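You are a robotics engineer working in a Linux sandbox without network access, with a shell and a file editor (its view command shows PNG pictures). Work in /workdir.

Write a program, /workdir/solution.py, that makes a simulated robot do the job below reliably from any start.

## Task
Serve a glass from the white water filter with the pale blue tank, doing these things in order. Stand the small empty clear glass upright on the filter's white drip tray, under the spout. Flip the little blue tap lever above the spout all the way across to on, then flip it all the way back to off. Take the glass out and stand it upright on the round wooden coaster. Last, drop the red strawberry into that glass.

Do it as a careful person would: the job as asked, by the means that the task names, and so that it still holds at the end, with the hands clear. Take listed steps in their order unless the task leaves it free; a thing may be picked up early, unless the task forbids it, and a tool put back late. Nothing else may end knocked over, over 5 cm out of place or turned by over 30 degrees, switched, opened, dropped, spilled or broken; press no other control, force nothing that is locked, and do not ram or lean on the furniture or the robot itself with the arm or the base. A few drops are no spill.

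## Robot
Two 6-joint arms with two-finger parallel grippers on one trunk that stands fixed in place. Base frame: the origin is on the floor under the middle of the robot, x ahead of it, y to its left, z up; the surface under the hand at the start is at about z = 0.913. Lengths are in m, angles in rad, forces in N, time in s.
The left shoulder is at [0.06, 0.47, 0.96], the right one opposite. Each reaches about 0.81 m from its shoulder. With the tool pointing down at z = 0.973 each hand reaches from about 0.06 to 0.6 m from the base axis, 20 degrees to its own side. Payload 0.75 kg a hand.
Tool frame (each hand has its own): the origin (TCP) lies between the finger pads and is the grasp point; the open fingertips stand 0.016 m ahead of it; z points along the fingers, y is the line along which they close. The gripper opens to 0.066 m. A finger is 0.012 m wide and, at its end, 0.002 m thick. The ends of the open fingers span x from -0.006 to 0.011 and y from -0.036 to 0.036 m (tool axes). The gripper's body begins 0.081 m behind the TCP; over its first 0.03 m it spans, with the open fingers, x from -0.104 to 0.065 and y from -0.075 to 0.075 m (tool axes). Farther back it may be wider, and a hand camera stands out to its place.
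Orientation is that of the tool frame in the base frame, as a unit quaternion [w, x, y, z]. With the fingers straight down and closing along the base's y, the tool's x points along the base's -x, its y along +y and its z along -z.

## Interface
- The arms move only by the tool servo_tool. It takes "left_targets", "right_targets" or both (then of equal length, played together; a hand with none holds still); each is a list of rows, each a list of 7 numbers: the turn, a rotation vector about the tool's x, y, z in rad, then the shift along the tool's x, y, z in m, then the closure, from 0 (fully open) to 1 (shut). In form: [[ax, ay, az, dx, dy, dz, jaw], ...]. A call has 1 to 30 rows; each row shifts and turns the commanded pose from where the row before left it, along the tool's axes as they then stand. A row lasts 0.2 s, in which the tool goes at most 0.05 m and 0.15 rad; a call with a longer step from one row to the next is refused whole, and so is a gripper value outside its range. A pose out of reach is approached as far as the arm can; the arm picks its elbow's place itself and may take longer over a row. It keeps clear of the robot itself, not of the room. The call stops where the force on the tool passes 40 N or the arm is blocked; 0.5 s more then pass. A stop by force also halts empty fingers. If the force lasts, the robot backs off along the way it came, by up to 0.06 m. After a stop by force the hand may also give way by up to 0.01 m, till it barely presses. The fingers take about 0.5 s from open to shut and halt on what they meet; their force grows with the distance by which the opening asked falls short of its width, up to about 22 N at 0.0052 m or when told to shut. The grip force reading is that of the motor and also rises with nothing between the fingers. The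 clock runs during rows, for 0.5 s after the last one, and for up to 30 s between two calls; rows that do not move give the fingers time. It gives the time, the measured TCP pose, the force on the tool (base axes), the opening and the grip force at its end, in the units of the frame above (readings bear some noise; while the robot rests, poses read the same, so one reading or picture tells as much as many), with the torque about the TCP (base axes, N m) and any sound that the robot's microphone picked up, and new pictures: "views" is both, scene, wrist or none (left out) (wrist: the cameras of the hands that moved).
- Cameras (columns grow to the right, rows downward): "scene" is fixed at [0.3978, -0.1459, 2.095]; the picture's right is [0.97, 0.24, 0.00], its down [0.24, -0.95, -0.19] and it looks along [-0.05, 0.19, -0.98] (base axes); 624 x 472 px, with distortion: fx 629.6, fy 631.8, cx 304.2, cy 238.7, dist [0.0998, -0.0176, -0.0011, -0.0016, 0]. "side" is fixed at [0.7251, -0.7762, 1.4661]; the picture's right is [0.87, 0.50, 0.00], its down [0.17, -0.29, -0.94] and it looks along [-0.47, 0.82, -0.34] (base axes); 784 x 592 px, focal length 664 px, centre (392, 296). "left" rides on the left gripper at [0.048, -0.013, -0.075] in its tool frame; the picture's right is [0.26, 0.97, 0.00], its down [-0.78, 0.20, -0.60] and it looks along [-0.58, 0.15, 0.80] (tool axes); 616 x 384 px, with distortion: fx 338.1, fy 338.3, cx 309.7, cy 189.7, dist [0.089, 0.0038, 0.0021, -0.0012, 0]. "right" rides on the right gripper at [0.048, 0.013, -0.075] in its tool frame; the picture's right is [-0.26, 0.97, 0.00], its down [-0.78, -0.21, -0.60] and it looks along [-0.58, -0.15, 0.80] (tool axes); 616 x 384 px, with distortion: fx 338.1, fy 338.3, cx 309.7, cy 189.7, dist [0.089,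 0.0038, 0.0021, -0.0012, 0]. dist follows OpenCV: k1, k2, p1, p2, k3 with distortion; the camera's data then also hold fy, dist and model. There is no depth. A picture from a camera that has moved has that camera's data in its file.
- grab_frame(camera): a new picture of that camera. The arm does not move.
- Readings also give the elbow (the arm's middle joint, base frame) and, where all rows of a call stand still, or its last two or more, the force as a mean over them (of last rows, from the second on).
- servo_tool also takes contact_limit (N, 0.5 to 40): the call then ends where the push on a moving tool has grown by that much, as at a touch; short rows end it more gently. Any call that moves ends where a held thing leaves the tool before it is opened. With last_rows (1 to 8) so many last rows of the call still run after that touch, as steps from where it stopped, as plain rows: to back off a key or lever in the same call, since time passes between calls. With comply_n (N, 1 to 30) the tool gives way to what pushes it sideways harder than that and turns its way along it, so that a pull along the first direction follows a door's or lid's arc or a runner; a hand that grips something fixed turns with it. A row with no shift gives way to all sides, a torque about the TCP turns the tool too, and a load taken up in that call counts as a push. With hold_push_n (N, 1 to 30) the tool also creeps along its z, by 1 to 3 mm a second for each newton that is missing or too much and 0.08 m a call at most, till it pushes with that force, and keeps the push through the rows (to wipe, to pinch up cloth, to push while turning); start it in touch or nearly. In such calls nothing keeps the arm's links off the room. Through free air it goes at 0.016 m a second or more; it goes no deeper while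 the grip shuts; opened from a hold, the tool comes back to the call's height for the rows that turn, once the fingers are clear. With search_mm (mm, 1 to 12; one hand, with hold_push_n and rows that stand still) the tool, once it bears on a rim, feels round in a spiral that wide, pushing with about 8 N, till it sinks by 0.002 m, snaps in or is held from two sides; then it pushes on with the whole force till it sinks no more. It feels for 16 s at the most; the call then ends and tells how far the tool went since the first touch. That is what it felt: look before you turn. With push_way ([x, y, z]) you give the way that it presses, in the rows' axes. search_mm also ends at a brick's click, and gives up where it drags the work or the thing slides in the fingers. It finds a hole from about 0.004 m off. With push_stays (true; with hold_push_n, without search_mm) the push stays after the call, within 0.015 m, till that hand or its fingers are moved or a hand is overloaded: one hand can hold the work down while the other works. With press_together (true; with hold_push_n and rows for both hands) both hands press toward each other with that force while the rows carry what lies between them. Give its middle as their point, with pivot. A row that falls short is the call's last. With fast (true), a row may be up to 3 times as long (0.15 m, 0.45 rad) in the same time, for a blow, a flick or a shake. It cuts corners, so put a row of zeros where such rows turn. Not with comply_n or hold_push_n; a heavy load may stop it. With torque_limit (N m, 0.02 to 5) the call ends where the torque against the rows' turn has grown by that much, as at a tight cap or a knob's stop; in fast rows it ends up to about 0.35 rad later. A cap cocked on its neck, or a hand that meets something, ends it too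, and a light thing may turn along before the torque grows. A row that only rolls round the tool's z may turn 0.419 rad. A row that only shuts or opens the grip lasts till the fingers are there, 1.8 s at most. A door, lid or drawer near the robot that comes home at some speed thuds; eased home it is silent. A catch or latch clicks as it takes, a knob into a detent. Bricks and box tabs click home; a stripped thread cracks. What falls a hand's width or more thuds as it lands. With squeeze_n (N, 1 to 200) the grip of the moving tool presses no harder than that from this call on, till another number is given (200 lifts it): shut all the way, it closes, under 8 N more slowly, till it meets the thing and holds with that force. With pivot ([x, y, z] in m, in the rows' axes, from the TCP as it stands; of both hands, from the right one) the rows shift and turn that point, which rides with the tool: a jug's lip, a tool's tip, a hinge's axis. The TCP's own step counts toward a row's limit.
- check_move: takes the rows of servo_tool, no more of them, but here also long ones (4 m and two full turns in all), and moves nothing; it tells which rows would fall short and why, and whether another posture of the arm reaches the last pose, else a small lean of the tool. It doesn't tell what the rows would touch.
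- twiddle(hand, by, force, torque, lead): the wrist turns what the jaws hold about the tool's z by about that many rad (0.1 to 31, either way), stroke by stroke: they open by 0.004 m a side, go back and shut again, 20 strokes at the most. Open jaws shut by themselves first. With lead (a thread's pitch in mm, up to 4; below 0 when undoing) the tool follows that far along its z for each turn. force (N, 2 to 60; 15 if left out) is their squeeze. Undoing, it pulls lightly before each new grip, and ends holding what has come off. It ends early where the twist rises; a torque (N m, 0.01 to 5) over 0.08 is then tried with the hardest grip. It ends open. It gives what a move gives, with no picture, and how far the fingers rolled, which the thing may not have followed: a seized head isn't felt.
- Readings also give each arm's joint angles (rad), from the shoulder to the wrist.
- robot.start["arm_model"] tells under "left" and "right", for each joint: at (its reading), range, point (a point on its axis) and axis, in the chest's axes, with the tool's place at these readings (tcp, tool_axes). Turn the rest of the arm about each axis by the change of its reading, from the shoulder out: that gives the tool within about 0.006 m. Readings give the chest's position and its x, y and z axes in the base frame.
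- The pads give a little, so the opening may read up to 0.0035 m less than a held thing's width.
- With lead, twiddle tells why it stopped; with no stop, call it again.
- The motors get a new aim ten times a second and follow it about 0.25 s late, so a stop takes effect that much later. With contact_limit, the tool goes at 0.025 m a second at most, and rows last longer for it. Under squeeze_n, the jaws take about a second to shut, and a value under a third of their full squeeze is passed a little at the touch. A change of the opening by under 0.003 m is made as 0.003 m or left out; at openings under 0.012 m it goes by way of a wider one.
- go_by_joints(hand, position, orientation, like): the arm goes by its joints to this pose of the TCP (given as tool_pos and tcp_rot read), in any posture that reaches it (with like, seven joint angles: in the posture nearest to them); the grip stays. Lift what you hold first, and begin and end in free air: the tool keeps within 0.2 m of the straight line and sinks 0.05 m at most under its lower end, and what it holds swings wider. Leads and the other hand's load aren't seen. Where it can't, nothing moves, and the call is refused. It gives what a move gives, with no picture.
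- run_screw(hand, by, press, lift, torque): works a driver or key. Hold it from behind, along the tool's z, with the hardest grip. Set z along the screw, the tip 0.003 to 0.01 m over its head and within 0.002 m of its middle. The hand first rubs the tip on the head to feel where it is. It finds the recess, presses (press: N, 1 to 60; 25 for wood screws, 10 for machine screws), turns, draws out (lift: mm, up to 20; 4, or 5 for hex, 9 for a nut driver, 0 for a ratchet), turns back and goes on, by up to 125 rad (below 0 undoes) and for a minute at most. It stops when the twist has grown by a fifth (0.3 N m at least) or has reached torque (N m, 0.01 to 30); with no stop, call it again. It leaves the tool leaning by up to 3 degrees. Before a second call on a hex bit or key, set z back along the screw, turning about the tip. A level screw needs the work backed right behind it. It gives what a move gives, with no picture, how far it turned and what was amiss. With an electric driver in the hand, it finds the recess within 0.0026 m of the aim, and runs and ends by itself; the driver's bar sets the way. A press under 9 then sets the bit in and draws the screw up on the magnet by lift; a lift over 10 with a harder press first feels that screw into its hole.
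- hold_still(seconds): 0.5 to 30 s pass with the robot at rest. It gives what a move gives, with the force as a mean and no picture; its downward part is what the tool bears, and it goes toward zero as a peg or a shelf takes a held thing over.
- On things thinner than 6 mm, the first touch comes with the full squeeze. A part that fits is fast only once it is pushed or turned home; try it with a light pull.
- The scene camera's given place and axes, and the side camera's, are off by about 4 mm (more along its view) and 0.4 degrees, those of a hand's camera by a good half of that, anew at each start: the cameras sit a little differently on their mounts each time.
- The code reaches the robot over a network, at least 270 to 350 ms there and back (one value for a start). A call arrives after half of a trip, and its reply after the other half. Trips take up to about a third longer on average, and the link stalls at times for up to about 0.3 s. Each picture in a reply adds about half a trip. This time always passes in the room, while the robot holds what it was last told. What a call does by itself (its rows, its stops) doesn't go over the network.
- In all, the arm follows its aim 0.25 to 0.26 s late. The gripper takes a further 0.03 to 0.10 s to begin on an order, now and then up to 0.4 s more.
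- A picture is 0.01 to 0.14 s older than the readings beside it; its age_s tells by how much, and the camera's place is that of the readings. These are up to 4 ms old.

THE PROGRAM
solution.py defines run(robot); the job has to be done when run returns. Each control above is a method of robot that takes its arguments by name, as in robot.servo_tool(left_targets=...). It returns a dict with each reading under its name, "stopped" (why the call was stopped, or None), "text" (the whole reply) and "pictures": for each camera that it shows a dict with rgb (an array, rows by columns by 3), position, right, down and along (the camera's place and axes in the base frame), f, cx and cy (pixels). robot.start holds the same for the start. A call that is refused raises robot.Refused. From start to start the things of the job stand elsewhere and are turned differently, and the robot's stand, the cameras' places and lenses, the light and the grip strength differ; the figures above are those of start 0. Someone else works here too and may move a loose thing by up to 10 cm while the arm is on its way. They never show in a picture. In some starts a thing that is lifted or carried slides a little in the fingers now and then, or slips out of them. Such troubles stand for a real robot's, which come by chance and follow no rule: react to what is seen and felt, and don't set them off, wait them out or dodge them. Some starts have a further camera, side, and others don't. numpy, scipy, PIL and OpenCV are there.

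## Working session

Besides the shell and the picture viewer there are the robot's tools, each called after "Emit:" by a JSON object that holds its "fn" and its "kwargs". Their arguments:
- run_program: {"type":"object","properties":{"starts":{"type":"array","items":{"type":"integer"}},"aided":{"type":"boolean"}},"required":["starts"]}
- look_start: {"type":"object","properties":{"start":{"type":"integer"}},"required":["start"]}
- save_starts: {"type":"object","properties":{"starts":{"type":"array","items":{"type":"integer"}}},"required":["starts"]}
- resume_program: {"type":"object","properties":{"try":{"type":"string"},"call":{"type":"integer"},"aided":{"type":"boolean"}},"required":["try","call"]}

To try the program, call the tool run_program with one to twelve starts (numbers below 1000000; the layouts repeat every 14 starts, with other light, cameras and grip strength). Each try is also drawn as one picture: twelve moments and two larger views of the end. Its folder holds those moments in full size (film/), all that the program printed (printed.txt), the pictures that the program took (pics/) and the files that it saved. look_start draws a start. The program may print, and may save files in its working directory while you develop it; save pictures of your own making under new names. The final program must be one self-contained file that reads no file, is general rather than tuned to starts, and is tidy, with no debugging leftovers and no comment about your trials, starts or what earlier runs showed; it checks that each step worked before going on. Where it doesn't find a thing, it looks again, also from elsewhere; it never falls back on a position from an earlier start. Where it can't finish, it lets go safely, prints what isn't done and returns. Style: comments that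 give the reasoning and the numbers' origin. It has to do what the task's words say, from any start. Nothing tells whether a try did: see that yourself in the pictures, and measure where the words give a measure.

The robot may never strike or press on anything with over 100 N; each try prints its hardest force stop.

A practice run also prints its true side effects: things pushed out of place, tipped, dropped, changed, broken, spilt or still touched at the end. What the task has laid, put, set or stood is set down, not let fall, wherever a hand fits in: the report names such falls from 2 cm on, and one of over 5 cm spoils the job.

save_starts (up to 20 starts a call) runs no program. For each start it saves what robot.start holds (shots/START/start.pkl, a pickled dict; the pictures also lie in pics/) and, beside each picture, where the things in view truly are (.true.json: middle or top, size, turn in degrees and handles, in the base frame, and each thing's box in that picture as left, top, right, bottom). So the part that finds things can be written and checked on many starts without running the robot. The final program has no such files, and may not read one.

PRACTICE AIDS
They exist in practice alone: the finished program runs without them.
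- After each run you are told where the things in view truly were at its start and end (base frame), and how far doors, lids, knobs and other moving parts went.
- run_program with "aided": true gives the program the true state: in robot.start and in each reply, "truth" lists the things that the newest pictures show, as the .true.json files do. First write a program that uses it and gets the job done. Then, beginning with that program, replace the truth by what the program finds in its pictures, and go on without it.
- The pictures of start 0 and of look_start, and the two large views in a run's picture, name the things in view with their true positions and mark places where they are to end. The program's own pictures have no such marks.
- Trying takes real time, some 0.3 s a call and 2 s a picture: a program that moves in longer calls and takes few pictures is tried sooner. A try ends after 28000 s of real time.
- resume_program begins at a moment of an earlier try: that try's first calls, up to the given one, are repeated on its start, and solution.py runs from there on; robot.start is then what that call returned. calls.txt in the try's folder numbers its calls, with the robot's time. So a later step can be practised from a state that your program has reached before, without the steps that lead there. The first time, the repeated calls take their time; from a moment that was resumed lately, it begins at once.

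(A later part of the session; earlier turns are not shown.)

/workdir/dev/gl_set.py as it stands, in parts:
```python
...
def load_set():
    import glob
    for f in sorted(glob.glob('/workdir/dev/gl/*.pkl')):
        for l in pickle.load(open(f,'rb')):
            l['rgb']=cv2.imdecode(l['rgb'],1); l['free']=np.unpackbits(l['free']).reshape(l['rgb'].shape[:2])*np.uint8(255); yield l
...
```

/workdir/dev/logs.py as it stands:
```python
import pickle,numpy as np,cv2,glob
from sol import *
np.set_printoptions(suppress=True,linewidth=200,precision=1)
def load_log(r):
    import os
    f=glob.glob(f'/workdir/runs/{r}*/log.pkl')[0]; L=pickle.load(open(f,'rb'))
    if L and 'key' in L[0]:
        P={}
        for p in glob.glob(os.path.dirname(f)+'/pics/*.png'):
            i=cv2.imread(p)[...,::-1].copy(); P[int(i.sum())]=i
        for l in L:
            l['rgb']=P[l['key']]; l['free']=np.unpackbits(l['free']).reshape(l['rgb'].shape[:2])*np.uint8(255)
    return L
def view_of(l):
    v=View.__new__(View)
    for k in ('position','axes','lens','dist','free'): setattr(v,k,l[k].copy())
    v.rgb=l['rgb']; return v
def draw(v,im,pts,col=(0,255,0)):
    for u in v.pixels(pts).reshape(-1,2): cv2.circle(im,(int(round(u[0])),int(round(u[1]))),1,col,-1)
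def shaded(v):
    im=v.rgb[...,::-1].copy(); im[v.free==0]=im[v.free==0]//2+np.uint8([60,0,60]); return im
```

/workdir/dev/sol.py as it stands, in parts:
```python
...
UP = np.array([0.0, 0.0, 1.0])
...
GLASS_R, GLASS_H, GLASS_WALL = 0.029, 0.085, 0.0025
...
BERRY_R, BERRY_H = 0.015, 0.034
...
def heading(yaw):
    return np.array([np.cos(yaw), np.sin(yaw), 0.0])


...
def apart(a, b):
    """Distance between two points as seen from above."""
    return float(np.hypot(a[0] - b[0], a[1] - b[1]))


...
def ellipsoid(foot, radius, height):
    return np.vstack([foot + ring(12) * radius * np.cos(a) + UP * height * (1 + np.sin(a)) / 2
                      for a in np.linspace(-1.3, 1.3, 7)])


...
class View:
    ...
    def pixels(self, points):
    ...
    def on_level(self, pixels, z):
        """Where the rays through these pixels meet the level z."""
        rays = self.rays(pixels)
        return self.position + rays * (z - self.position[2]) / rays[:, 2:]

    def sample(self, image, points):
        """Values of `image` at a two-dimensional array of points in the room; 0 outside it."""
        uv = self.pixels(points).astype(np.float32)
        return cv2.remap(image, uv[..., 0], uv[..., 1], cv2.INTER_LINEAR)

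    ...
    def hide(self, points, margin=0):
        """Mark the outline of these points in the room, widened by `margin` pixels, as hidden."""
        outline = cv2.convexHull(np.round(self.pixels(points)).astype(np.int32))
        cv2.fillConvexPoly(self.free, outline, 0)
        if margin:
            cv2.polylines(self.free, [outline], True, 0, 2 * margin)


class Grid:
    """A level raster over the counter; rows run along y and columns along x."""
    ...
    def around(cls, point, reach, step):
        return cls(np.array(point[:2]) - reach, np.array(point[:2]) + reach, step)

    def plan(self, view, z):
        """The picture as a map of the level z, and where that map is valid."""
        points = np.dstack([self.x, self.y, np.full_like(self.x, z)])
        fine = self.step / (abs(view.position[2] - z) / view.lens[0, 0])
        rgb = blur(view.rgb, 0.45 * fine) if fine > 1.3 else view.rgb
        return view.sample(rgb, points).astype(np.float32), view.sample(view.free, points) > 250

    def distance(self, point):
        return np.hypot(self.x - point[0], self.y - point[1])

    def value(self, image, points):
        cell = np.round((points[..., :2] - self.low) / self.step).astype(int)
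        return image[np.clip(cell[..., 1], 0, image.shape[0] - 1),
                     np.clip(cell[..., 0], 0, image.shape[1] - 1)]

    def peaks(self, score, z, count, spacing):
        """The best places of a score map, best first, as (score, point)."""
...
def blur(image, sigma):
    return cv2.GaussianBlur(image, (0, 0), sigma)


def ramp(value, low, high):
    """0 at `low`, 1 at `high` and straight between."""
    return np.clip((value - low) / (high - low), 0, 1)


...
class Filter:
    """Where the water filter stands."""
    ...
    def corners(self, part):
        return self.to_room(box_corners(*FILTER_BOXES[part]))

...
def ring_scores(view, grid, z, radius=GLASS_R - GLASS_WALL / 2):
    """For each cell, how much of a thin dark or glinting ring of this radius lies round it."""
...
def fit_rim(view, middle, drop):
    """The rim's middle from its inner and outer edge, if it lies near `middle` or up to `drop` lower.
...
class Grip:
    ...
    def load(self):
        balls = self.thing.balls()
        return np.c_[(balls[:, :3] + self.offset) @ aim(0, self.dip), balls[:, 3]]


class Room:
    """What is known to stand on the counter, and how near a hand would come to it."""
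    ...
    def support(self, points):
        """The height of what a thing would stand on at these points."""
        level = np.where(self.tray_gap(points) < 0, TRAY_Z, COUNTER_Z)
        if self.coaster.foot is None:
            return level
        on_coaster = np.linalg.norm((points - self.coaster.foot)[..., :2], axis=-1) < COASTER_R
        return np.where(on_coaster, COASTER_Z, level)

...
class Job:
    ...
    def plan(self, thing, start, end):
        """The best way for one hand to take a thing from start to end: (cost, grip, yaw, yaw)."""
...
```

View /workdir/pics/a.png

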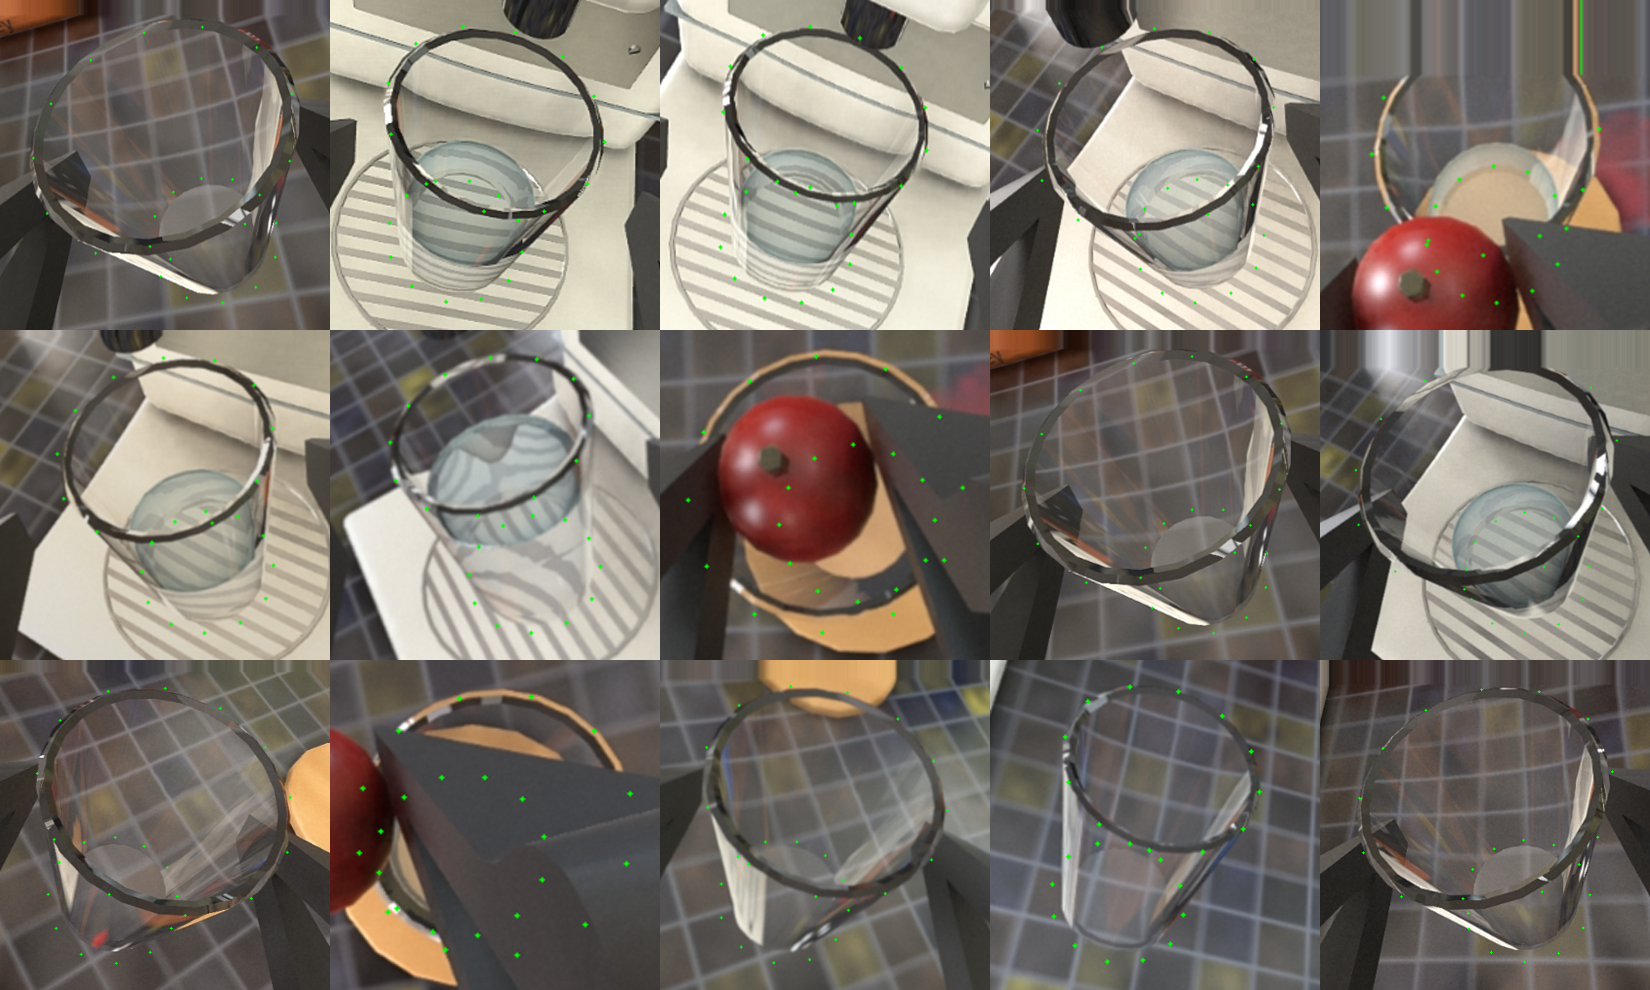

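```bash
cd /workdir/dev && cat > t_gl.py <<'EOF'
from gl_set import *
import time
def edge_ways(grey,valid,sig,g0):
    grey=blur(grey,sig); g=(cv2.Sobel(grey,-1,1,0)+1j*cv2.Sobel(grey,-1,0,1))/8
    return g*g/(abs(g)**2+g0**2)*valid
def ring_ways(view,grid,z,g0=.012):
    rgb,valid=grid.plan(view,z); valid=cv2.erode(np.uint8(valid),np.ones((3,3)))>0
    w=edge_ways(np.log(rgb.mean(2)+10),valid,.6,g0)
    n=int(GLASS_R/grid.step)+2; y,x=np.mgrid[-n:n+1,-n:n+1]*grid.step; r=np.hypot(x,y)
    k=np.float32(ramp(abs(r-GLASS_R+GLASS_WALL/2),GLASS_WALL/2+.001,GLASS_WALL/2)); k/=k.sum(); e=k*np.exp(2j*np.arctan2(y,x))
    f=lambda a,b:cv2.filter2D(np.float32(a),-1,np.float32(b),borderType=cv2.BORDER_CONSTANT)
    return (f(w.real,e.real)+f(w.imag,e.imag))/np.maximum(f(valid,k),.6)
def sides(view,w,foot,rb=.024):
    out=(foot-view.position)*(1,1,0); d=np.linalg.norm(out); res=[]
    for s in (-1,1):
        a=np.arctan2(out[1],out[0])+s*(np.pi/2+np.arcsin(min(.027/d,1))); n=heading(a)
        line=np.linspace(foot+n*rb+UP*.008,foot+n*GLASS_R+UP*(GLASS_H-.012),20)
        P=line[None]-n*np.array([-.001,0,.001,.002,.003])[:,None,None]
        u=view.pixels(line[[0,-1]]); t=complex(*(u[1]-u[0])); t=-(t/abs(t))**2
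        val=view.sample(np.float32((w*t.conjugate()).real),P); res.append(val.mean(1).max())
    return np.mean(res)
rows=[]
for i,l in enumerate(load_set()):
    if i%2!=int(sys.argv[1]): continue
    v=view_of(l); r=Room(); r.filter=Filter(*l['filter'][0][:2],l['filter'][1]); r.coaster.foot=l['coaster']; f=l['foot']; berry=l['holding']
    if berry and 'carry' in l['tag']: continue
    if berry: v.hide(ellipsoid(l['berry'],BERRY_R,BERRY_H),6)
    for part in ('spout','nozzle'): v.hide(r.filter.corners(part),3)
    reach=.02 if berry else .13
    grid=Grid.around(f,reach+.035,.001); sup=r.support(np.dstack([grid.x,grid.y,0*grid.x])); within=grid.distance(f)<=reach
    w=edge_ways(np.log(np.float32(v.rgb).mean(2)+10),v.free>250,1.0,.012)
    for level in np.unique(sup[within]):
        a=ring_ways(v,grid,level+GLASS_H); b=ring_scores(v,grid,level+GLASS_H); m=within&(sup==level)
        for sc,top in grid.peaks(a*m,level+GLASS_H,3,.008)+grid.peaks(b*m,level+GLASS_H,1,.008):
            if sc<=0: continue
            e,mid=fit_rim(v,top,0); p=v.on_level(v.pixels(mid),top[2])[0]-UP*GLASS_H
            rows.append((i,berry,'lever' in l['tag'],apart(top,f),apart(p,f),grid.value(a,top),grid.value(b,top),e,sides(v,w,top-UP*GLASS_H),l['run'],l['k']))
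pickle.dump(rows,open(f'glr{sys.argv[1]}.pkl','wb'))
EOF
time (python3 t_gl.py 0 & python3 t_gl.py 1; wait); cat > t_gl2.py <<'EOF'
import pickle,numpy as np
np.set_printoptions(suppress=True,precision=2,linewidth=200)
R=pickle.load(open('glr0.pkl','rb'))+pickle.load(open('glr1.pkl','rb')); A=np.array([r[:9] for r in R],float)
for name,sel in (('plain',(A[:,1]==0)&(A[:,2]==0)),('lever',A[:,2]==1),('berry',A[:,1]==1)):
    B=A[sel]; ids=np.unique(B[:,0]); print(name,len(ids))
    for nm,w in (('ways',(1,0,0,0)),('old ring',(0,1,0,0)),('edges',(0,0,1,0)),('sides',(0,0,0,1)),('old',(0,1,1,0)),('ways+sides/2',(1,0,0,.5)),('ways+sides/4',(1,0,0,.25)),('ways+edges/2',(1,0,.5,0)),('all',(1,.3,.4,.3))):
        s=B[:,5:9]@w; t=np.array([s[(B[:,0]==i)&(B[:,3]<.005)].max(initial=-1) for i in ids]); f=np.array([s[(B[:,0]==i)&(B[:,3]>.009)].max(initial=0) for i in ids])
        print(f'  {nm:14}','true',np.percentile(t,[0,1,5,50]),'false',np.percentile(f,[50,95,99,100]),'wrong',(f>t).sum())
EOF
python3 t_gl2.py
```

```text
plain 409
  ways           true [-1.   -0.89  0.48  0.61] false [0.43 0.63 0.77 0.89] wrong 37
  old ring       true [-1.   -0.91  0.42  0.65] false [0.2  0.35 0.39 0.68] wrong 8
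  edges          true [-1.   -0.88  0.57  0.72] false [0.47 0.66 0.76 0.8 ] wrong 18
  sides          true [-1.   -0.96  0.61  0.85] false [0.35 0.77 0.87 0.96] wrong 19
  old            true [-1.   -0.86  1.05  1.34] false [0.63 0.83 0.94 1.47] wrong 5
  ways+sides/2   true [-1.   -0.91  0.85  1.04] false [0.57 0.85 0.96 1.08] wrong 13
  ways+sides/4   true [-1.   -0.89  0.67  0.82] false [0.5  0.72 0.83 0.92] wrong 17
  ways+edges/2   true [-1.   -0.87  0.78  0.95] false [0.65 0.88 1.04 1.18] wrong 23
  all            true [-1.   -0.87  1.05  1.3 ] false [0.73 0.99 1.11 1.42] wrong 6
lever 203
  ways           true [-1.   -1.   -1.    0.47] false [0.41 0.53 0.56 0.57] wrong 54
  old ring       true [-1.  -1.  -1.   0.4] false [0.19 0.34 0.42 0.47] wrong 31
  edges          true [-1.   -1.   -1.    0.68] false [0.52 0.64 0.7  0.71] wrong 16
  sides          true [-1.   -1.   -1.    0.86] false [0.39 0.76 0.93 0.94] wrong 30
  old            true [-1.   -1.   -1.    1.09] false [0.68 0.9  1.11 1.17] wrong 29
  ways+sides/2   true [-1.   -1.   -1.    0.89] false [0.55 0.85 0.9  0.98] wrong 22
  ways+sides/4   true [-1.   -1.   -1.    0.67] false [0.47 0.67 0.71 0.77] wrong 24
  ways+edges/2   true [-1.  -1.  -1.   0.8] false [0.67 0.83 0.86 0.89] wrong 31
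  all            true [-1.   -1.   -1.    1.07] false [0.72 1.   1.05 1.11] wrong 16
berry 55
  ways           true [0.3  0.3  0.33 0.52] false [0.34 0.42 0.46 0.46] wrong 4
  old ring       true [0.02 0.08 0.17 0.3 ] false [0.07 0.29 0.32 0.32] wrong 8
  edges          true [0.39 0.39 0.42 0.67] false [0.37 0.52 0.56 0.57] wrong 2
  sides          true [-0.69 -0.69 -0.58  0.  ] false [0.   0.13 0.29 0.3 ] wrong 36
  old            true [0.52 0.56 0.6  0.98] false [0.45 0.7  0.73 0.73] wrong 5
  ways+sides/2   true [0.04 0.04 0.05 0.48] false [0.33 0.43 0.48 0.48] wrong 11
  ways+sides/4   true [0.17 0.17 0.2  0.49] false [0.33 0.42 0.47 0.47] wrong 8
  ways+edges/2   true [0.5  0.5  0.54 0.85] false [0.54 0.63 0.68 0.69] wrong 3
  all            true [0.36 0.36 0.39 0.82] false [0.5  0.61 0.65 0.65] wrong 4
real	3m48.446s
user	5m59.034s
sys	1m22.773s
```

```bash
cd /workdir/dev && cat > t_gl3.py <<'EOF'
import pickle,numpy as np
from scipy.optimize import minimize
np.set_printoptions(suppress=True,precision=2,linewidth=200)
R=pickle.load(open('glr0.pkl','rb'))+pickle.load(open('glr1.pkl','rb')); A=np.array([r[:9] for r in R],float)
has={i:((A[:,0]==i)&(A[:,3]<.005)).any() for i in np.unique(A[:,0])}
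print([ (R[np.argmax(A[:,0]==i)][9:],round(A[A[:,0]==i,3].min()*1e3)) for i in has if not has[i] and not A[np.argmax(A[:,0]==i),2]])
ok=np.array([has[i] for i in A[:,0]]); sel=ok&(A[:,1]==0)&((A[:,3]<.005)|(A[:,3]>.009))
X=np.c_[A[sel,5:9],np.ones(sel.sum())]; y=np.where(A[sel,3]<.005,1,-1)
w=minimize(lambda w:np.logaddexp(0,-y*(X@w)).sum()+.01*(w[:4]**2).sum(),np.zeros(5)).x; print(w)
for nm,w in (('fit',w[:4]/w[1]),('old',(0,1,1,0)),('ring+sides',(0,1,0,.5)),('r+e/2+s/2',(0,1,.5,.5)),('r+e+s',(0,1,1,1)),('r+e+.7s',(0,1,1,.7))):
  for name,m in (('plain',(A[:,1]==0)&(A[:,2]==0)),('lever',A[:,2]==1)):
    B=A[m&ok]; ids=np.unique(B[:,0]); s=B[:,5:9]@w; t=np.array([s[(B[:,0]==i)&(B[:,3]<.005)].max() for i in ids]); f=np.array([s[(B[:,0]==i)&(B[:,3]>.009)].max(initial=0) for i in ids])
    print(f'{nm:11}',name,'true',np.percentile(t,[0,1,5,50]),'false',np.percentile(f,[50,95,99,100]),'wrong',(f>t).sum(),'margin',np.percentile(t-f,[0,1,5]))
s=A[:,5:9]@(0,1,.5,.5); m=ok&(A[:,1]==0)&(A[:,2]==0)
for k in np.argsort(-s*(m&(A[:,3]>.009)))[:8]: print(R[k][9:],round(A[k,3]*1e3),A[k,5:9])
EOF
python3 t_gl3.py
```

```text
[(('012_start1', 64), 45), (('012_start5', 84), 47), (('012_start6', 82), 25), (('015_start12', 1), 20), (('016_start103', 1), 23)]
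[  2.81  11.62  18.85   4.71 -17.29]
fit         plain true [1.16 1.59 1.85 2.27] false [1.07 1.48 1.77 1.85] wrong 0 margin [0.34 0.44 0.69]
fit         lever true [1.06 1.2  1.43 1.98] false [1.19 1.62 1.69 1.81] wrong 4 margin [-0.17 -0.07  0.19]
old         plain true [0.75 0.89 1.06 1.34] false [0.62 0.82 0.93 1.01] wrong 0 margin [0.01 0.26 0.41]
old         lever true [0.49 0.57 0.74 1.1 ] false [0.67 0.87 0.93 0.94] wrong 14 margin [-0.24 -0.19 -0.06]
ring+sides  plain true [0.06 0.5  0.8  1.07] false [0.32 0.57 0.67 0.84] wrong 3 margin [-0.09  0.06  0.37]
ring+sides  lever true [0.15 0.41 0.52 0.84] false [0.35 0.57 0.74 0.78] wrong 7 margin [-0.39 -0.23  0.08]
r+e/2+s/2   plain true [0.36 0.82 1.12 1.42] false [0.52 0.79 0.94 1.05] wrong 0 margin [0.05 0.18 0.51]
r+e/2+s/2   lever true [0.43 0.65 0.79 1.18] false [0.58 0.87 1.01 1.05] wrong 6 margin [-0.33 -0.18  0.12]
r+e+s       plain true [0.38 1.45 1.77 2.21] false [0.9  1.34 1.65 1.74] wrong 1 margin [-0.12  0.32  0.71]
r+e+s       lever true [0.82 1.1  1.34 1.94] false [0.99 1.53 1.77 1.84] wrong 6 margin [-0.46 -0.21  0.13]
r+e+.7s     plain true [0.55 1.25 1.57 1.95] false [0.8  1.14 1.45 1.49] wrong 0 margin [0.08 0.32 0.64]
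r+e+.7s     lever true [0.75 0.98 1.16 1.69] false [0.89 1.32 1.49 1.55] wrong 5 margin [-0.35 -0.17  0.19]
('015_start12', 3) 125 [0.41 0.36 0.42 0.96]
('015_start12', 4) 121 [0.47 0.35 0.55 0.83]
('015_start10', 7) 10 [0.43 0.17 0.77 0.77]
('015_start8', 47) 50 [0.37 0.39 0.45 0.66]
('012_start4', 17) 10 [0.38 0.24 0.76 0.64]
('012_start2', 30) 9 [0.31 0.26 0.63 0.73]
('016_start7', 17) 12 [0.5  0.18 0.76 0.75]
('015_start13', 31) 12 [0.4  0.37 0.42 0.7 ]
```

```bash
cd /workdir; wc -l src/*.py; ls runs | tail -20
```

```text
   94 src/a_head.py
  111 src/b_view.py
  180 src/c_find.py
   95 src/d_counter.py
  322 src/e_arm.py
  204 src/f_plan.py
  588 src/g_job.py
 1594 total
015_start11
015_start12
015_start13
015_start4
015_start7
015_start8
015_start9
016_start10
016_start100
016_start101
016_start102
016_start103
016_start104
016_start105
016_start7
017_start104
017_start4
017_start7
018_start4
018_start7
```

```bash
cd /workdir; cat src/a_head.py src/b_view.py src/c_find.py
```

```text
"""Serve a glass from the water filter, stand it on the coaster and drop the strawberry into it.

The joint readings can be two centimetres and several degrees off, while the open fingers clear
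the glass by only 4 mm a side.  So every wrist picture is matched against the counter's pattern
in the overhead picture.  That puts the hand and the things into one frame, and the hand is
steered in that frame.

The hands work rolled half a turn, wrist camera on top: it then looks down into the glass and
shows its rim as a clear ring, whether the glass is held or standing.

Lengths are in metres and angles in radians.
"""
import functools
import itertools

import cv2
import numpy as np
from scipy.optimize import least_squares, minimize
from scipy.spatial.transform import Rotation

DEG = np.pi / 180
UP = np.array([0.0, 0.0, 1.0])

# Sizes of the things.  The filter's are in its own frame: origin at the middle of the tray's
# grille, which is under the spout, and x from there towards the tank.
COUNTER_Z = 0.913
GLASS_R, GLASS_H, GLASS_WALL = 0.029, 0.085, 0.0025
COASTER_R, COASTER_Z = 0.048, COUNTER_Z + 0.006
BERRY_R, BERRY_H = 0.015, 0.034
TRAY_Z, TRAY_FRONT, TRAY_HALF, GRILLE_R = COUNTER_Z + 0.016, -0.072, 0.083, 0.050
SPOUT_TOP = COUNTER_Z + 0.170
FILTER_BOXES = {  # name: (low corner, high corner)
    "tray": ((TRAY_FRONT, -TRAY_HALF, COUNTER_Z), (0.213, TRAY_HALF, TRAY_Z)),
    "body": ((0.065, -0.077, TRAY_Z), (0.205, 0.077, SPOUT_TOP)),
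    "spout": ((-0.016, -0.018, SPOUT_TOP - 0.028), (0.065, 0.018, SPOUT_TOP)),
    "nozzle": ((-0.007, -0.007, SPOUT_TOP - 0.040), (0.007, 0.007, SPOUT_TOP)),
    "lever": ((0.009, -0.005, SPOUT_TOP), (0.032, 0.005, SPOUT_TOP + 0.023)),
}
TANK_FOOT, TANK_R, TANK_H = np.array([0.133, 0.0, SPOUT_TOP]), 0.066, 0.150
LEVER_PIVOT = np.array([0.020, 0.0, SPOUT_TOP])
LEVER_BOX = (-0.0035, -0.004, 0.004), (0.0035, 0.004, 0.023)  # its blue part, upright on the pivot
LEVER_LEANS = {"off": 19 * DEG, "half way": 0.0, "on": -19 * DEG}  # towards the tank


class Trouble(Exception):
    """A step did not work out; the text says what was seen."""


def rot_y(a):
    c, s = np.cos(a), np.sin(a)
    return np.array([[c, 0, s], [0, 1, 0], [-s, 0, c]])


def rot_z(a):
    c, s = np.cos(a), np.sin(a)
    return np.array([[c, -s, 0], [s, c, 0], [0, 0, 1]])


def turn(vector):
    return Rotation.from_rotvec(vector).as_matrix()


def turn_vector(matrix):
    return Rotation.from_matrix(matrix).as_rotvec()


def heading(yaw):
    return np.array([np.cos(yaw), np.sin(yaw), 0.0])


def at_height(point, z):
    return np.array([point[0], point[1], z])


def apart(a, b):
    """Distance between two points as seen from above."""
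    return float(np.hypot(a[0] - b[0], a[1] - b[1]))


def box_corners(low, high):
    return np.array(list(itertools.product(*zip(low, high))))


def ring(count):
    return np.array([heading(2 * np.pi * k / count) for k in range(count)])


def cylinder(foot, radius, height):
    return np.vstack([foot + ring(24) * radius + UP * z for z in (0, height)])


def ellipsoid(foot, radius, height):
    return np.vstack([foot + ring(12) * radius * np.cos(a) + UP * height * (1 + np.sin(a)) / 2
                      for a in np.linspace(-1.3, 1.3, 7)])


# ---------------------------------------------------------------------------------- pictures

class View:
    """A picture with its camera; the columns of `axes` are right, down and along."""

    def __init__(self, picture):
        self.rgb = np.ascontiguousarray(picture["rgb"])
        self.position = np.array(picture["position"], float)
        u, _, v = np.linalg.svd(np.array([picture[k] for k in ("right", "down", "along")]).T)
        self.axes = u @ v
        self.lens = np.array([[picture["f"], 0, picture["cx"]],
                              [0, picture.get("fy", picture["f"]), picture["cy"]], [0, 0, 1.0]])
        self.dist = np.array(picture.get("dist", np.zeros(5)), float)
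        self.free = np.full(self.rgb.shape[:2], 255, np.uint8)  # 0 where the robot hides the room

    def pixels(self, points):
        local = (np.asarray(points) - self.position) @ self.axes
        depth = np.maximum(local[..., 2], 1e-4)
        x, y = np.clip(local[..., 0] / depth, -3, 3), np.clip(local[..., 1] / depth, -3, 3)
        r2 = x * x + y * y
        k1, k2, p1, p2 = self.dist[:4]
        inside = np.minimum(r2, 1.6)  # the polynomial only holds up to the picture's corners
        gain = 1 + k1 * inside + k2 * inside ** 2
        u = x * gain + 2 * p1 * x * y + p2 * (r2 + 2 * x * x)
        v = y * gain + p1 * (r2 + 2 * y * y) + 2 * p2 * x * y
        return np.stack([u, v], -1) * np.diag(self.lens)[:2] + self.lens[:2, 2]

    def rays(self, pixels):
        flat = cv2.undistortPoints(np.array(pixels, float).reshape(-1, 1, 2), self.lens, self.dist)
        return np.c_[flat[:, 0], np.ones(len(flat))] @ self.axes.T

    def on_level(self, pixels, z):
        """Where the rays through these pixels meet the level z."""
        rays = self.rays(pixels)
        return self.position + rays * (z - self.position[2]) / rays[:, 2:]

    def sample(self, image, points):
        """Values of `image` at a two-dimensional array of points in the room; 0 outside it."""
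        uv = self.pixels(points).astype(np.float32)
        return cv2.remap(image, uv[..., 0], uv[..., 1], cv2.INTER_LINEAR)

    def pixel_size(self, point):
        return float(np.linalg.norm(point - self.position) / self.lens[0, 0])

    def hide(self, points, margin=0):
        """Mark the outline of these points in the room, widened by `margin` pixels, as hidden."""
        outline = cv2.convexHull(np.round(self.pixels(points)).astype(np.int32))
        cv2.fillConvexPoly(self.free, outline, 0)
        if margin:
            cv2.polylines(self.free, [outline], True, 0, 2 * margin)


class Grid:
    """A level raster over the counter; rows run along y and columns along x."""

    def __init__(self, low, high, step):
        self.low, self.step = np.array(low[:2], float), step
        self.x, self.y = np.meshgrid(np.arange(low[0], high[0], step),
                                     np.arange(low[1], high[1], step))

    @classmethod
    def around(cls, point, reach, step):
        return cls(np.array(point[:2]) - reach, np.array(point[:2]) + reach, step)

    def plan(self, view, z):
        """The picture as a map of the level z, and where that map is valid."""
        points = np.dstack([self.x, self.y, np.full_like(self.x, z)])
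        fine = self.step / (abs(view.position[2] - z) / view.lens[0, 0])
        rgb = blur(view.rgb, 0.45 * fine) if fine > 1.3 else view.rgb
        return view.sample(rgb, points).astype(np.float32), view.sample(view.free, points) > 250

    def distance(self, point):
        return np.hypot(self.x - point[0], self.y - point[1])

    def value(self, image, points):
        cell = np.round((points[..., :2] - self.low) / self.step).astype(int)
        return image[np.clip(cell[..., 1], 0, image.shape[0] - 1),
                     np.clip(cell[..., 0], 0, image.shape[1] - 1)]

    def peaks(self, score, z, count, spacing):
        """The best places of a score map, best first, as (score, point)."""
        score, found = score.copy(), []
        for _ in range(count):
            cell = np.unravel_index(score.argmax(), score.shape)
            point = np.array([self.x[cell], self.y[cell], z])
            found.append((float(score[cell]), point))
            score[self.distance(point) < spacing] = -np.inf
        return found

    def disc_mean(self, image, inner, outer):
        """The mean of `image` over a ring about each cell."""
        n = int(outer / self.step) + 1
        r = np.hypot(*np.mgrid[-n:n + 1, -n:n + 1]) * self.step
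        kernel = ((r >= inner) & (r <= outer)).astype(np.float32)
        return cv2.filter2D(image.astype(np.float32), -1, kernel / kernel.sum())


def blur(image, sigma):
    return cv2.GaussianBlur(image, (0, 0), sigma)


def ramp(value, low, high):
    """0 at `low`, 1 at `high` and straight between."""
    return np.clip((value - low) / (high - low), 0, 1)


def work_grid(step):
    """All of the counter that the hands can reach, with room for the outline of a thing."""
    return Grid((0.20, -0.66), (0.80, 0.66), step)


# ---------------------------------------------------------------------------------- finding things
# The colour tests use ratios of the channels, which hold up under a change of brightness.

def channels(rgb):
    return np.moveaxis(np.asarray(rgb, np.float32) + 4, -1, 0)


def redness(rgb):
    r, g, b = channels(rgb)
    return ramp(r / np.maximum(g, b), 1.5, 2.1) * ramp(g / b, 2.0, 1.5)  # orange has g >> b


def pinkness(rgb):
    """Red as it shows through water, which lays a grey veil over it."""
    r, g, b = channels(rgb)
    return ramp(r / np.maximum(g, b), 1.18, 1.35) * ramp((g - b) / np.maximum(r - g, 1), 0.6, 0.35)


def blueness(rgb):
    r, g, b = channels(rgb)
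    return ramp(b / r, 1.15, 1.5) * ramp(b / g, 1.03, 1.15)


def woodiness(rgb):
    r, g, b = channels(rgb)
    return (ramp(r / b, 1.2, 1.4) * ramp(r / b, 3.4, 2.7) * ramp(r / g, 0.96, 1.0)
            * ramp(r / g, 1.75, 1.55) * ramp(r, 70, 110))


def whiteness(rgb):
    r, g, b = channels(rgb)
    low, high = np.minimum(np.minimum(r, g), b), np.maximum(np.maximum(r, g), b)
    top = np.percentile(low, 98.5)
    return (ramp(low / top, 0.55, 0.75) * ramp(low / high, 0.68, 0.8)).astype(np.float32)


class Filter:
    """Where the water filter stands."""

    def __init__(self, x, y, yaw):
        self.origin, self.yaw, self.axes = np.array([x, y, 0.0]), yaw, rot_z(yaw)

    def to_room(self, points):
        return np.asarray(points) @ self.axes.T + self.origin

    def to_own(self, points):
        return (np.asarray(points) - self.origin) @ self.axes

    def corners(self, part):
        return self.to_room(box_corners(*FILTER_BOXES[part]))

    def lever(self, state):
        return self.to_room(box_corners(*LEVER_BOX) @ rot_y(LEVER_LEANS[state]).T + LEVER_PIVOT)


def tray_contrast(view, white, place, gap):
    """How much whiter it is just inside than just outside the tray's three free edges."""
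    t = np.linspace(0.06, 0.94, 16)[:, None]
    near = [np.array([TRAY_FRONT, side * TRAY_HALF, 0]) for side in (-1, 1)]
    edges = [(near[0], near[1], (-1, 0, 0)), (near[0], near[0] + (0.12, 0, 0), (0, -1, 0)),
             (near[1], near[1] + (0.12, 0, 0), (0, 1, 0))]
    eye, points = place.to_own(view.position), []
    for a, b, out in edges:
        # A wall that faces the camera is white too, down to where it curves into its shadow.
        line = a + t * (b - a) + UP * (COUNTER_Z + 0.005 if (eye - a) @ out > 0 else TRAY_Z)
        points.append([line - gap * np.array(out), line + gap * np.array(out)])
    inside, outside = view.sample(white, place.to_room(np.concatenate(points, 1)))
    return float(np.mean(inside - outside))


def find_filter(view):
    """The white tray with a blue lever and the tank where they belong, or None."""
    white, blue = whiteness(view.rgb), blur(blueness(view.rgb), 0.7)
    grid = work_grid(0.004)
    level = view.sample(white, np.dstack([grid.x, grid.y, np.full_like(grid.x, TRAY_Z)]))
    y, x = np.mgrid[-36:37, -36:37] * grid.step
    guesses = []
    for yaw in np.arange(-90, 91, 6) * DEG:
        along, across = x * np.cos(yaw) + y * np.sin(yaw), abs(y * np.cos(yaw) - x * np.sin(yaw))
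        out = np.maximum(TRAY_FRONT - along, across - TRAY_HALF)
        inside, border = (out < 0) & (along < 0.05), (out > 0.004) & (out < 0.02) & (along < 0.05)
        score = cv2.filter2D(level, -1, np.float32(inside / inside.sum() - border / border.sum()))
        guesses += [(s, p[0], p[1], yaw) for s, p in grid.peaks(score, 0, 2, 0.1)]
    lever = LEVER_PIVOT + np.mgrid[-0.008:0.014:0.002, -0.008:0.009:0.002, 0.012:0.013].T[0]
    best, best_score = None, 0.6
    for _, *pose in sorted(guesses, reverse=True)[:8]:
        for gap, size in ((0.006, 3.0), (0.003, 1.0)):
            soft = blur(white, 0.6 * gap / view.pixel_size(at_height(pose, TRAY_Z)))
            simplex = np.vstack([pose, pose + np.diag([0.002, 0.002, DEG]) * size])
            pose = minimize(lambda p: -tray_contrast(view, soft, Filter(*p), gap), pose,
                            method="Nelder-Mead",
                            options={"initial_simplex": simplex, "xatol": 2e-4, "fatol": 1e-3}).x
        place = Filter(*pose)
        score = tray_contrast(view, white, place, 0.005)
        score *= 0.5 + 0.5 * ramp(view.sample(blue, place.to_room(lever)).max(), 0.05, 0.3)
        if score > best_score:
            best, best_score = place, score
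    return best


def find_outline(view, colour, outline, near, reach, step, count=1, shown=0.5):
    """Places within `reach` of `near` where a patch of this colour has the shape of a convex thing.

    `outline` holds points round the thing as it would stand at `near`.  Only a band of 7 mm on
    either side of its edge counts, so something may stand on the thing, and the share `shown` of
    it has to be in view for a full score.  Gives (agreement from 0 to 1, place), best first."""
    z = outline[:, 2].mean()
    shape = view.on_level(view.pixels(outline), z)[:, :2] - near[:2]
    band = 0.007 / step
    half = int(abs(shape).max() / step + band) + 2
    filled = np.zeros((2 * half + 1,) * 2, np.uint8)
    cv2.fillConvexPoly(filled, cv2.convexHull(np.int32((shape / step + half) * 16)), 1, shift=4)
    depth = distance_to(filled == 0, 1) - distance_to(filled > 0, 1)
    inside = np.float32(ramp(depth, 0, 2) * (depth <= band + 1))  # filling adds half a cell
    around = np.float32(ramp(depth, 2, 0) * (depth >= -band))
    grid = Grid.around(near, reach + half * step, step)
    rgb, valid = grid.plan(view, z)
    patch = np.float32(colour(rgb) * valid)
    seen = np.maximum(cv2.filter2D(np.float32(valid), -1, inside), shown * inside.sum())
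    score = cv2.filter2D(patch, -1, inside) / (seen + cv2.filter2D(patch, -1, around))
    return grid.peaks(score * (grid.distance(near) <= reach), near[2], count, half * step)


def roundness(view, middle, radius):
    """From 0 to 1: how even in colour a disc is, and how much of its edge shows."""
    radii = np.array([0.25 * radius, 0.5 * radius, radius - 0.004, radius + 0.004])
    tones = view.sample(np.log(np.float32(view.rgb) + 10), middle + radii[:, None, None] * ring(36))
    off = np.linalg.norm(tones - np.median(tones[:3], axis=(0, 1)), axis=2)
    return ramp(off[:3].mean(), 0.7, 0.35) * (0.4 + 0.6 * np.mean(off[3] - off[2] > 0.25))


def ring_scores(view, grid, z, radius=GLASS_R - GLASS_WALL / 2):
    """For each cell, how much of a thin dark or glinting ring of this radius lies round it."""
    rgb, valid = grid.plan(view, z)
    grey = np.log(rgb.mean(2) + 10)
    size = view.pixel_size(np.array([grid.x.mean(), grid.y.mean(), z]))
    gap = max(GLASS_WALL, 1.3 * size) / grid.step
    grey = blur(grey, max(0.5, 0.0005 / grid.step))
    valid = np.float32(valid)

    def shifted(image, offset):
        return cv2.warpAffine(image, np.float32([[1, 0, -offset[0]], [0, 1, -offset[1]]]),
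                              image.shape[::-1])

    total, seen = np.zeros_like(grey), np.zeros_like(grey)
    for angle in np.arange(24) * np.pi / 24:
        way = heading(angle)[:2]
        one, other = shifted(grey, gap * way), shifted(grey, -gap * way)
        line = np.tanh(np.maximum(np.minimum(one, other) - grey, 0) / 0.06)
        line += 0.5 * np.tanh(np.maximum(grey - np.maximum(one, other) - 0.2, 0) / 0.1)
        clear = np.float32(shifted(valid, gap * way) * shifted(valid, -gap * way) > 0.99)
        for side in (-1, 1):
            offset = side * way * radius / grid.step
            total += shifted(line * clear, offset)
            seen += shifted(clear, offset)
    return total / np.maximum(seen, 36)  # a ring has to show three quarters to count in full


def fit_rim(view, middle, drop):
    """The rim's middle from its inner and outer edge, if it lies near `middle` or up to `drop` lower.

    Gives (share of the edges that show, middle).  The rim mirrors the room and is dark in some
    stretches and bright in others, so edges count either way round."""
    spokes = ring(60)
    grey = np.log(np.float32(view.rgb).mean(2) + 10)
    size = view.pixel_size(middle)
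    for offsets, gap in ((np.mgrid[-4:4.1:0.8, -4:4.1:0.8, -4 - drop * 1000:4.1], 0.0005),
                         (np.mgrid[-1.2:1.3:0.3, -1.2:1.3:0.3, -1.6:1.7:0.4], 0.0003)):
        gap = max(gap, size)
        radii = np.add.outer([GLASS_R, GLASS_R - GLASS_WALL], [gap, -gap]).ravel()
        places = middle + offsets.reshape(3, -1).T / 1000
        points = places[:, None] + (radii[:, None, None] * spokes).reshape(-1, 3)
        tones = view.sample(blur(grey, max(0.6 * gap / size, 1.0)), points).reshape(len(places), 2, 2, -1)
        clear = (view.sample(view.free, points).reshape(tones.shape) > 250).all((1, 2))
        edges = np.sqrt(np.tanh(abs(tones[:, :, 0] - tones[:, :, 1]) / 0.15).prod(1))
        score = (edges * clear).sum(1) / np.maximum(clear.sum(1), len(spokes) / 2)
        middle = places[score.argmax()]
    return float(score.max()), middle
```

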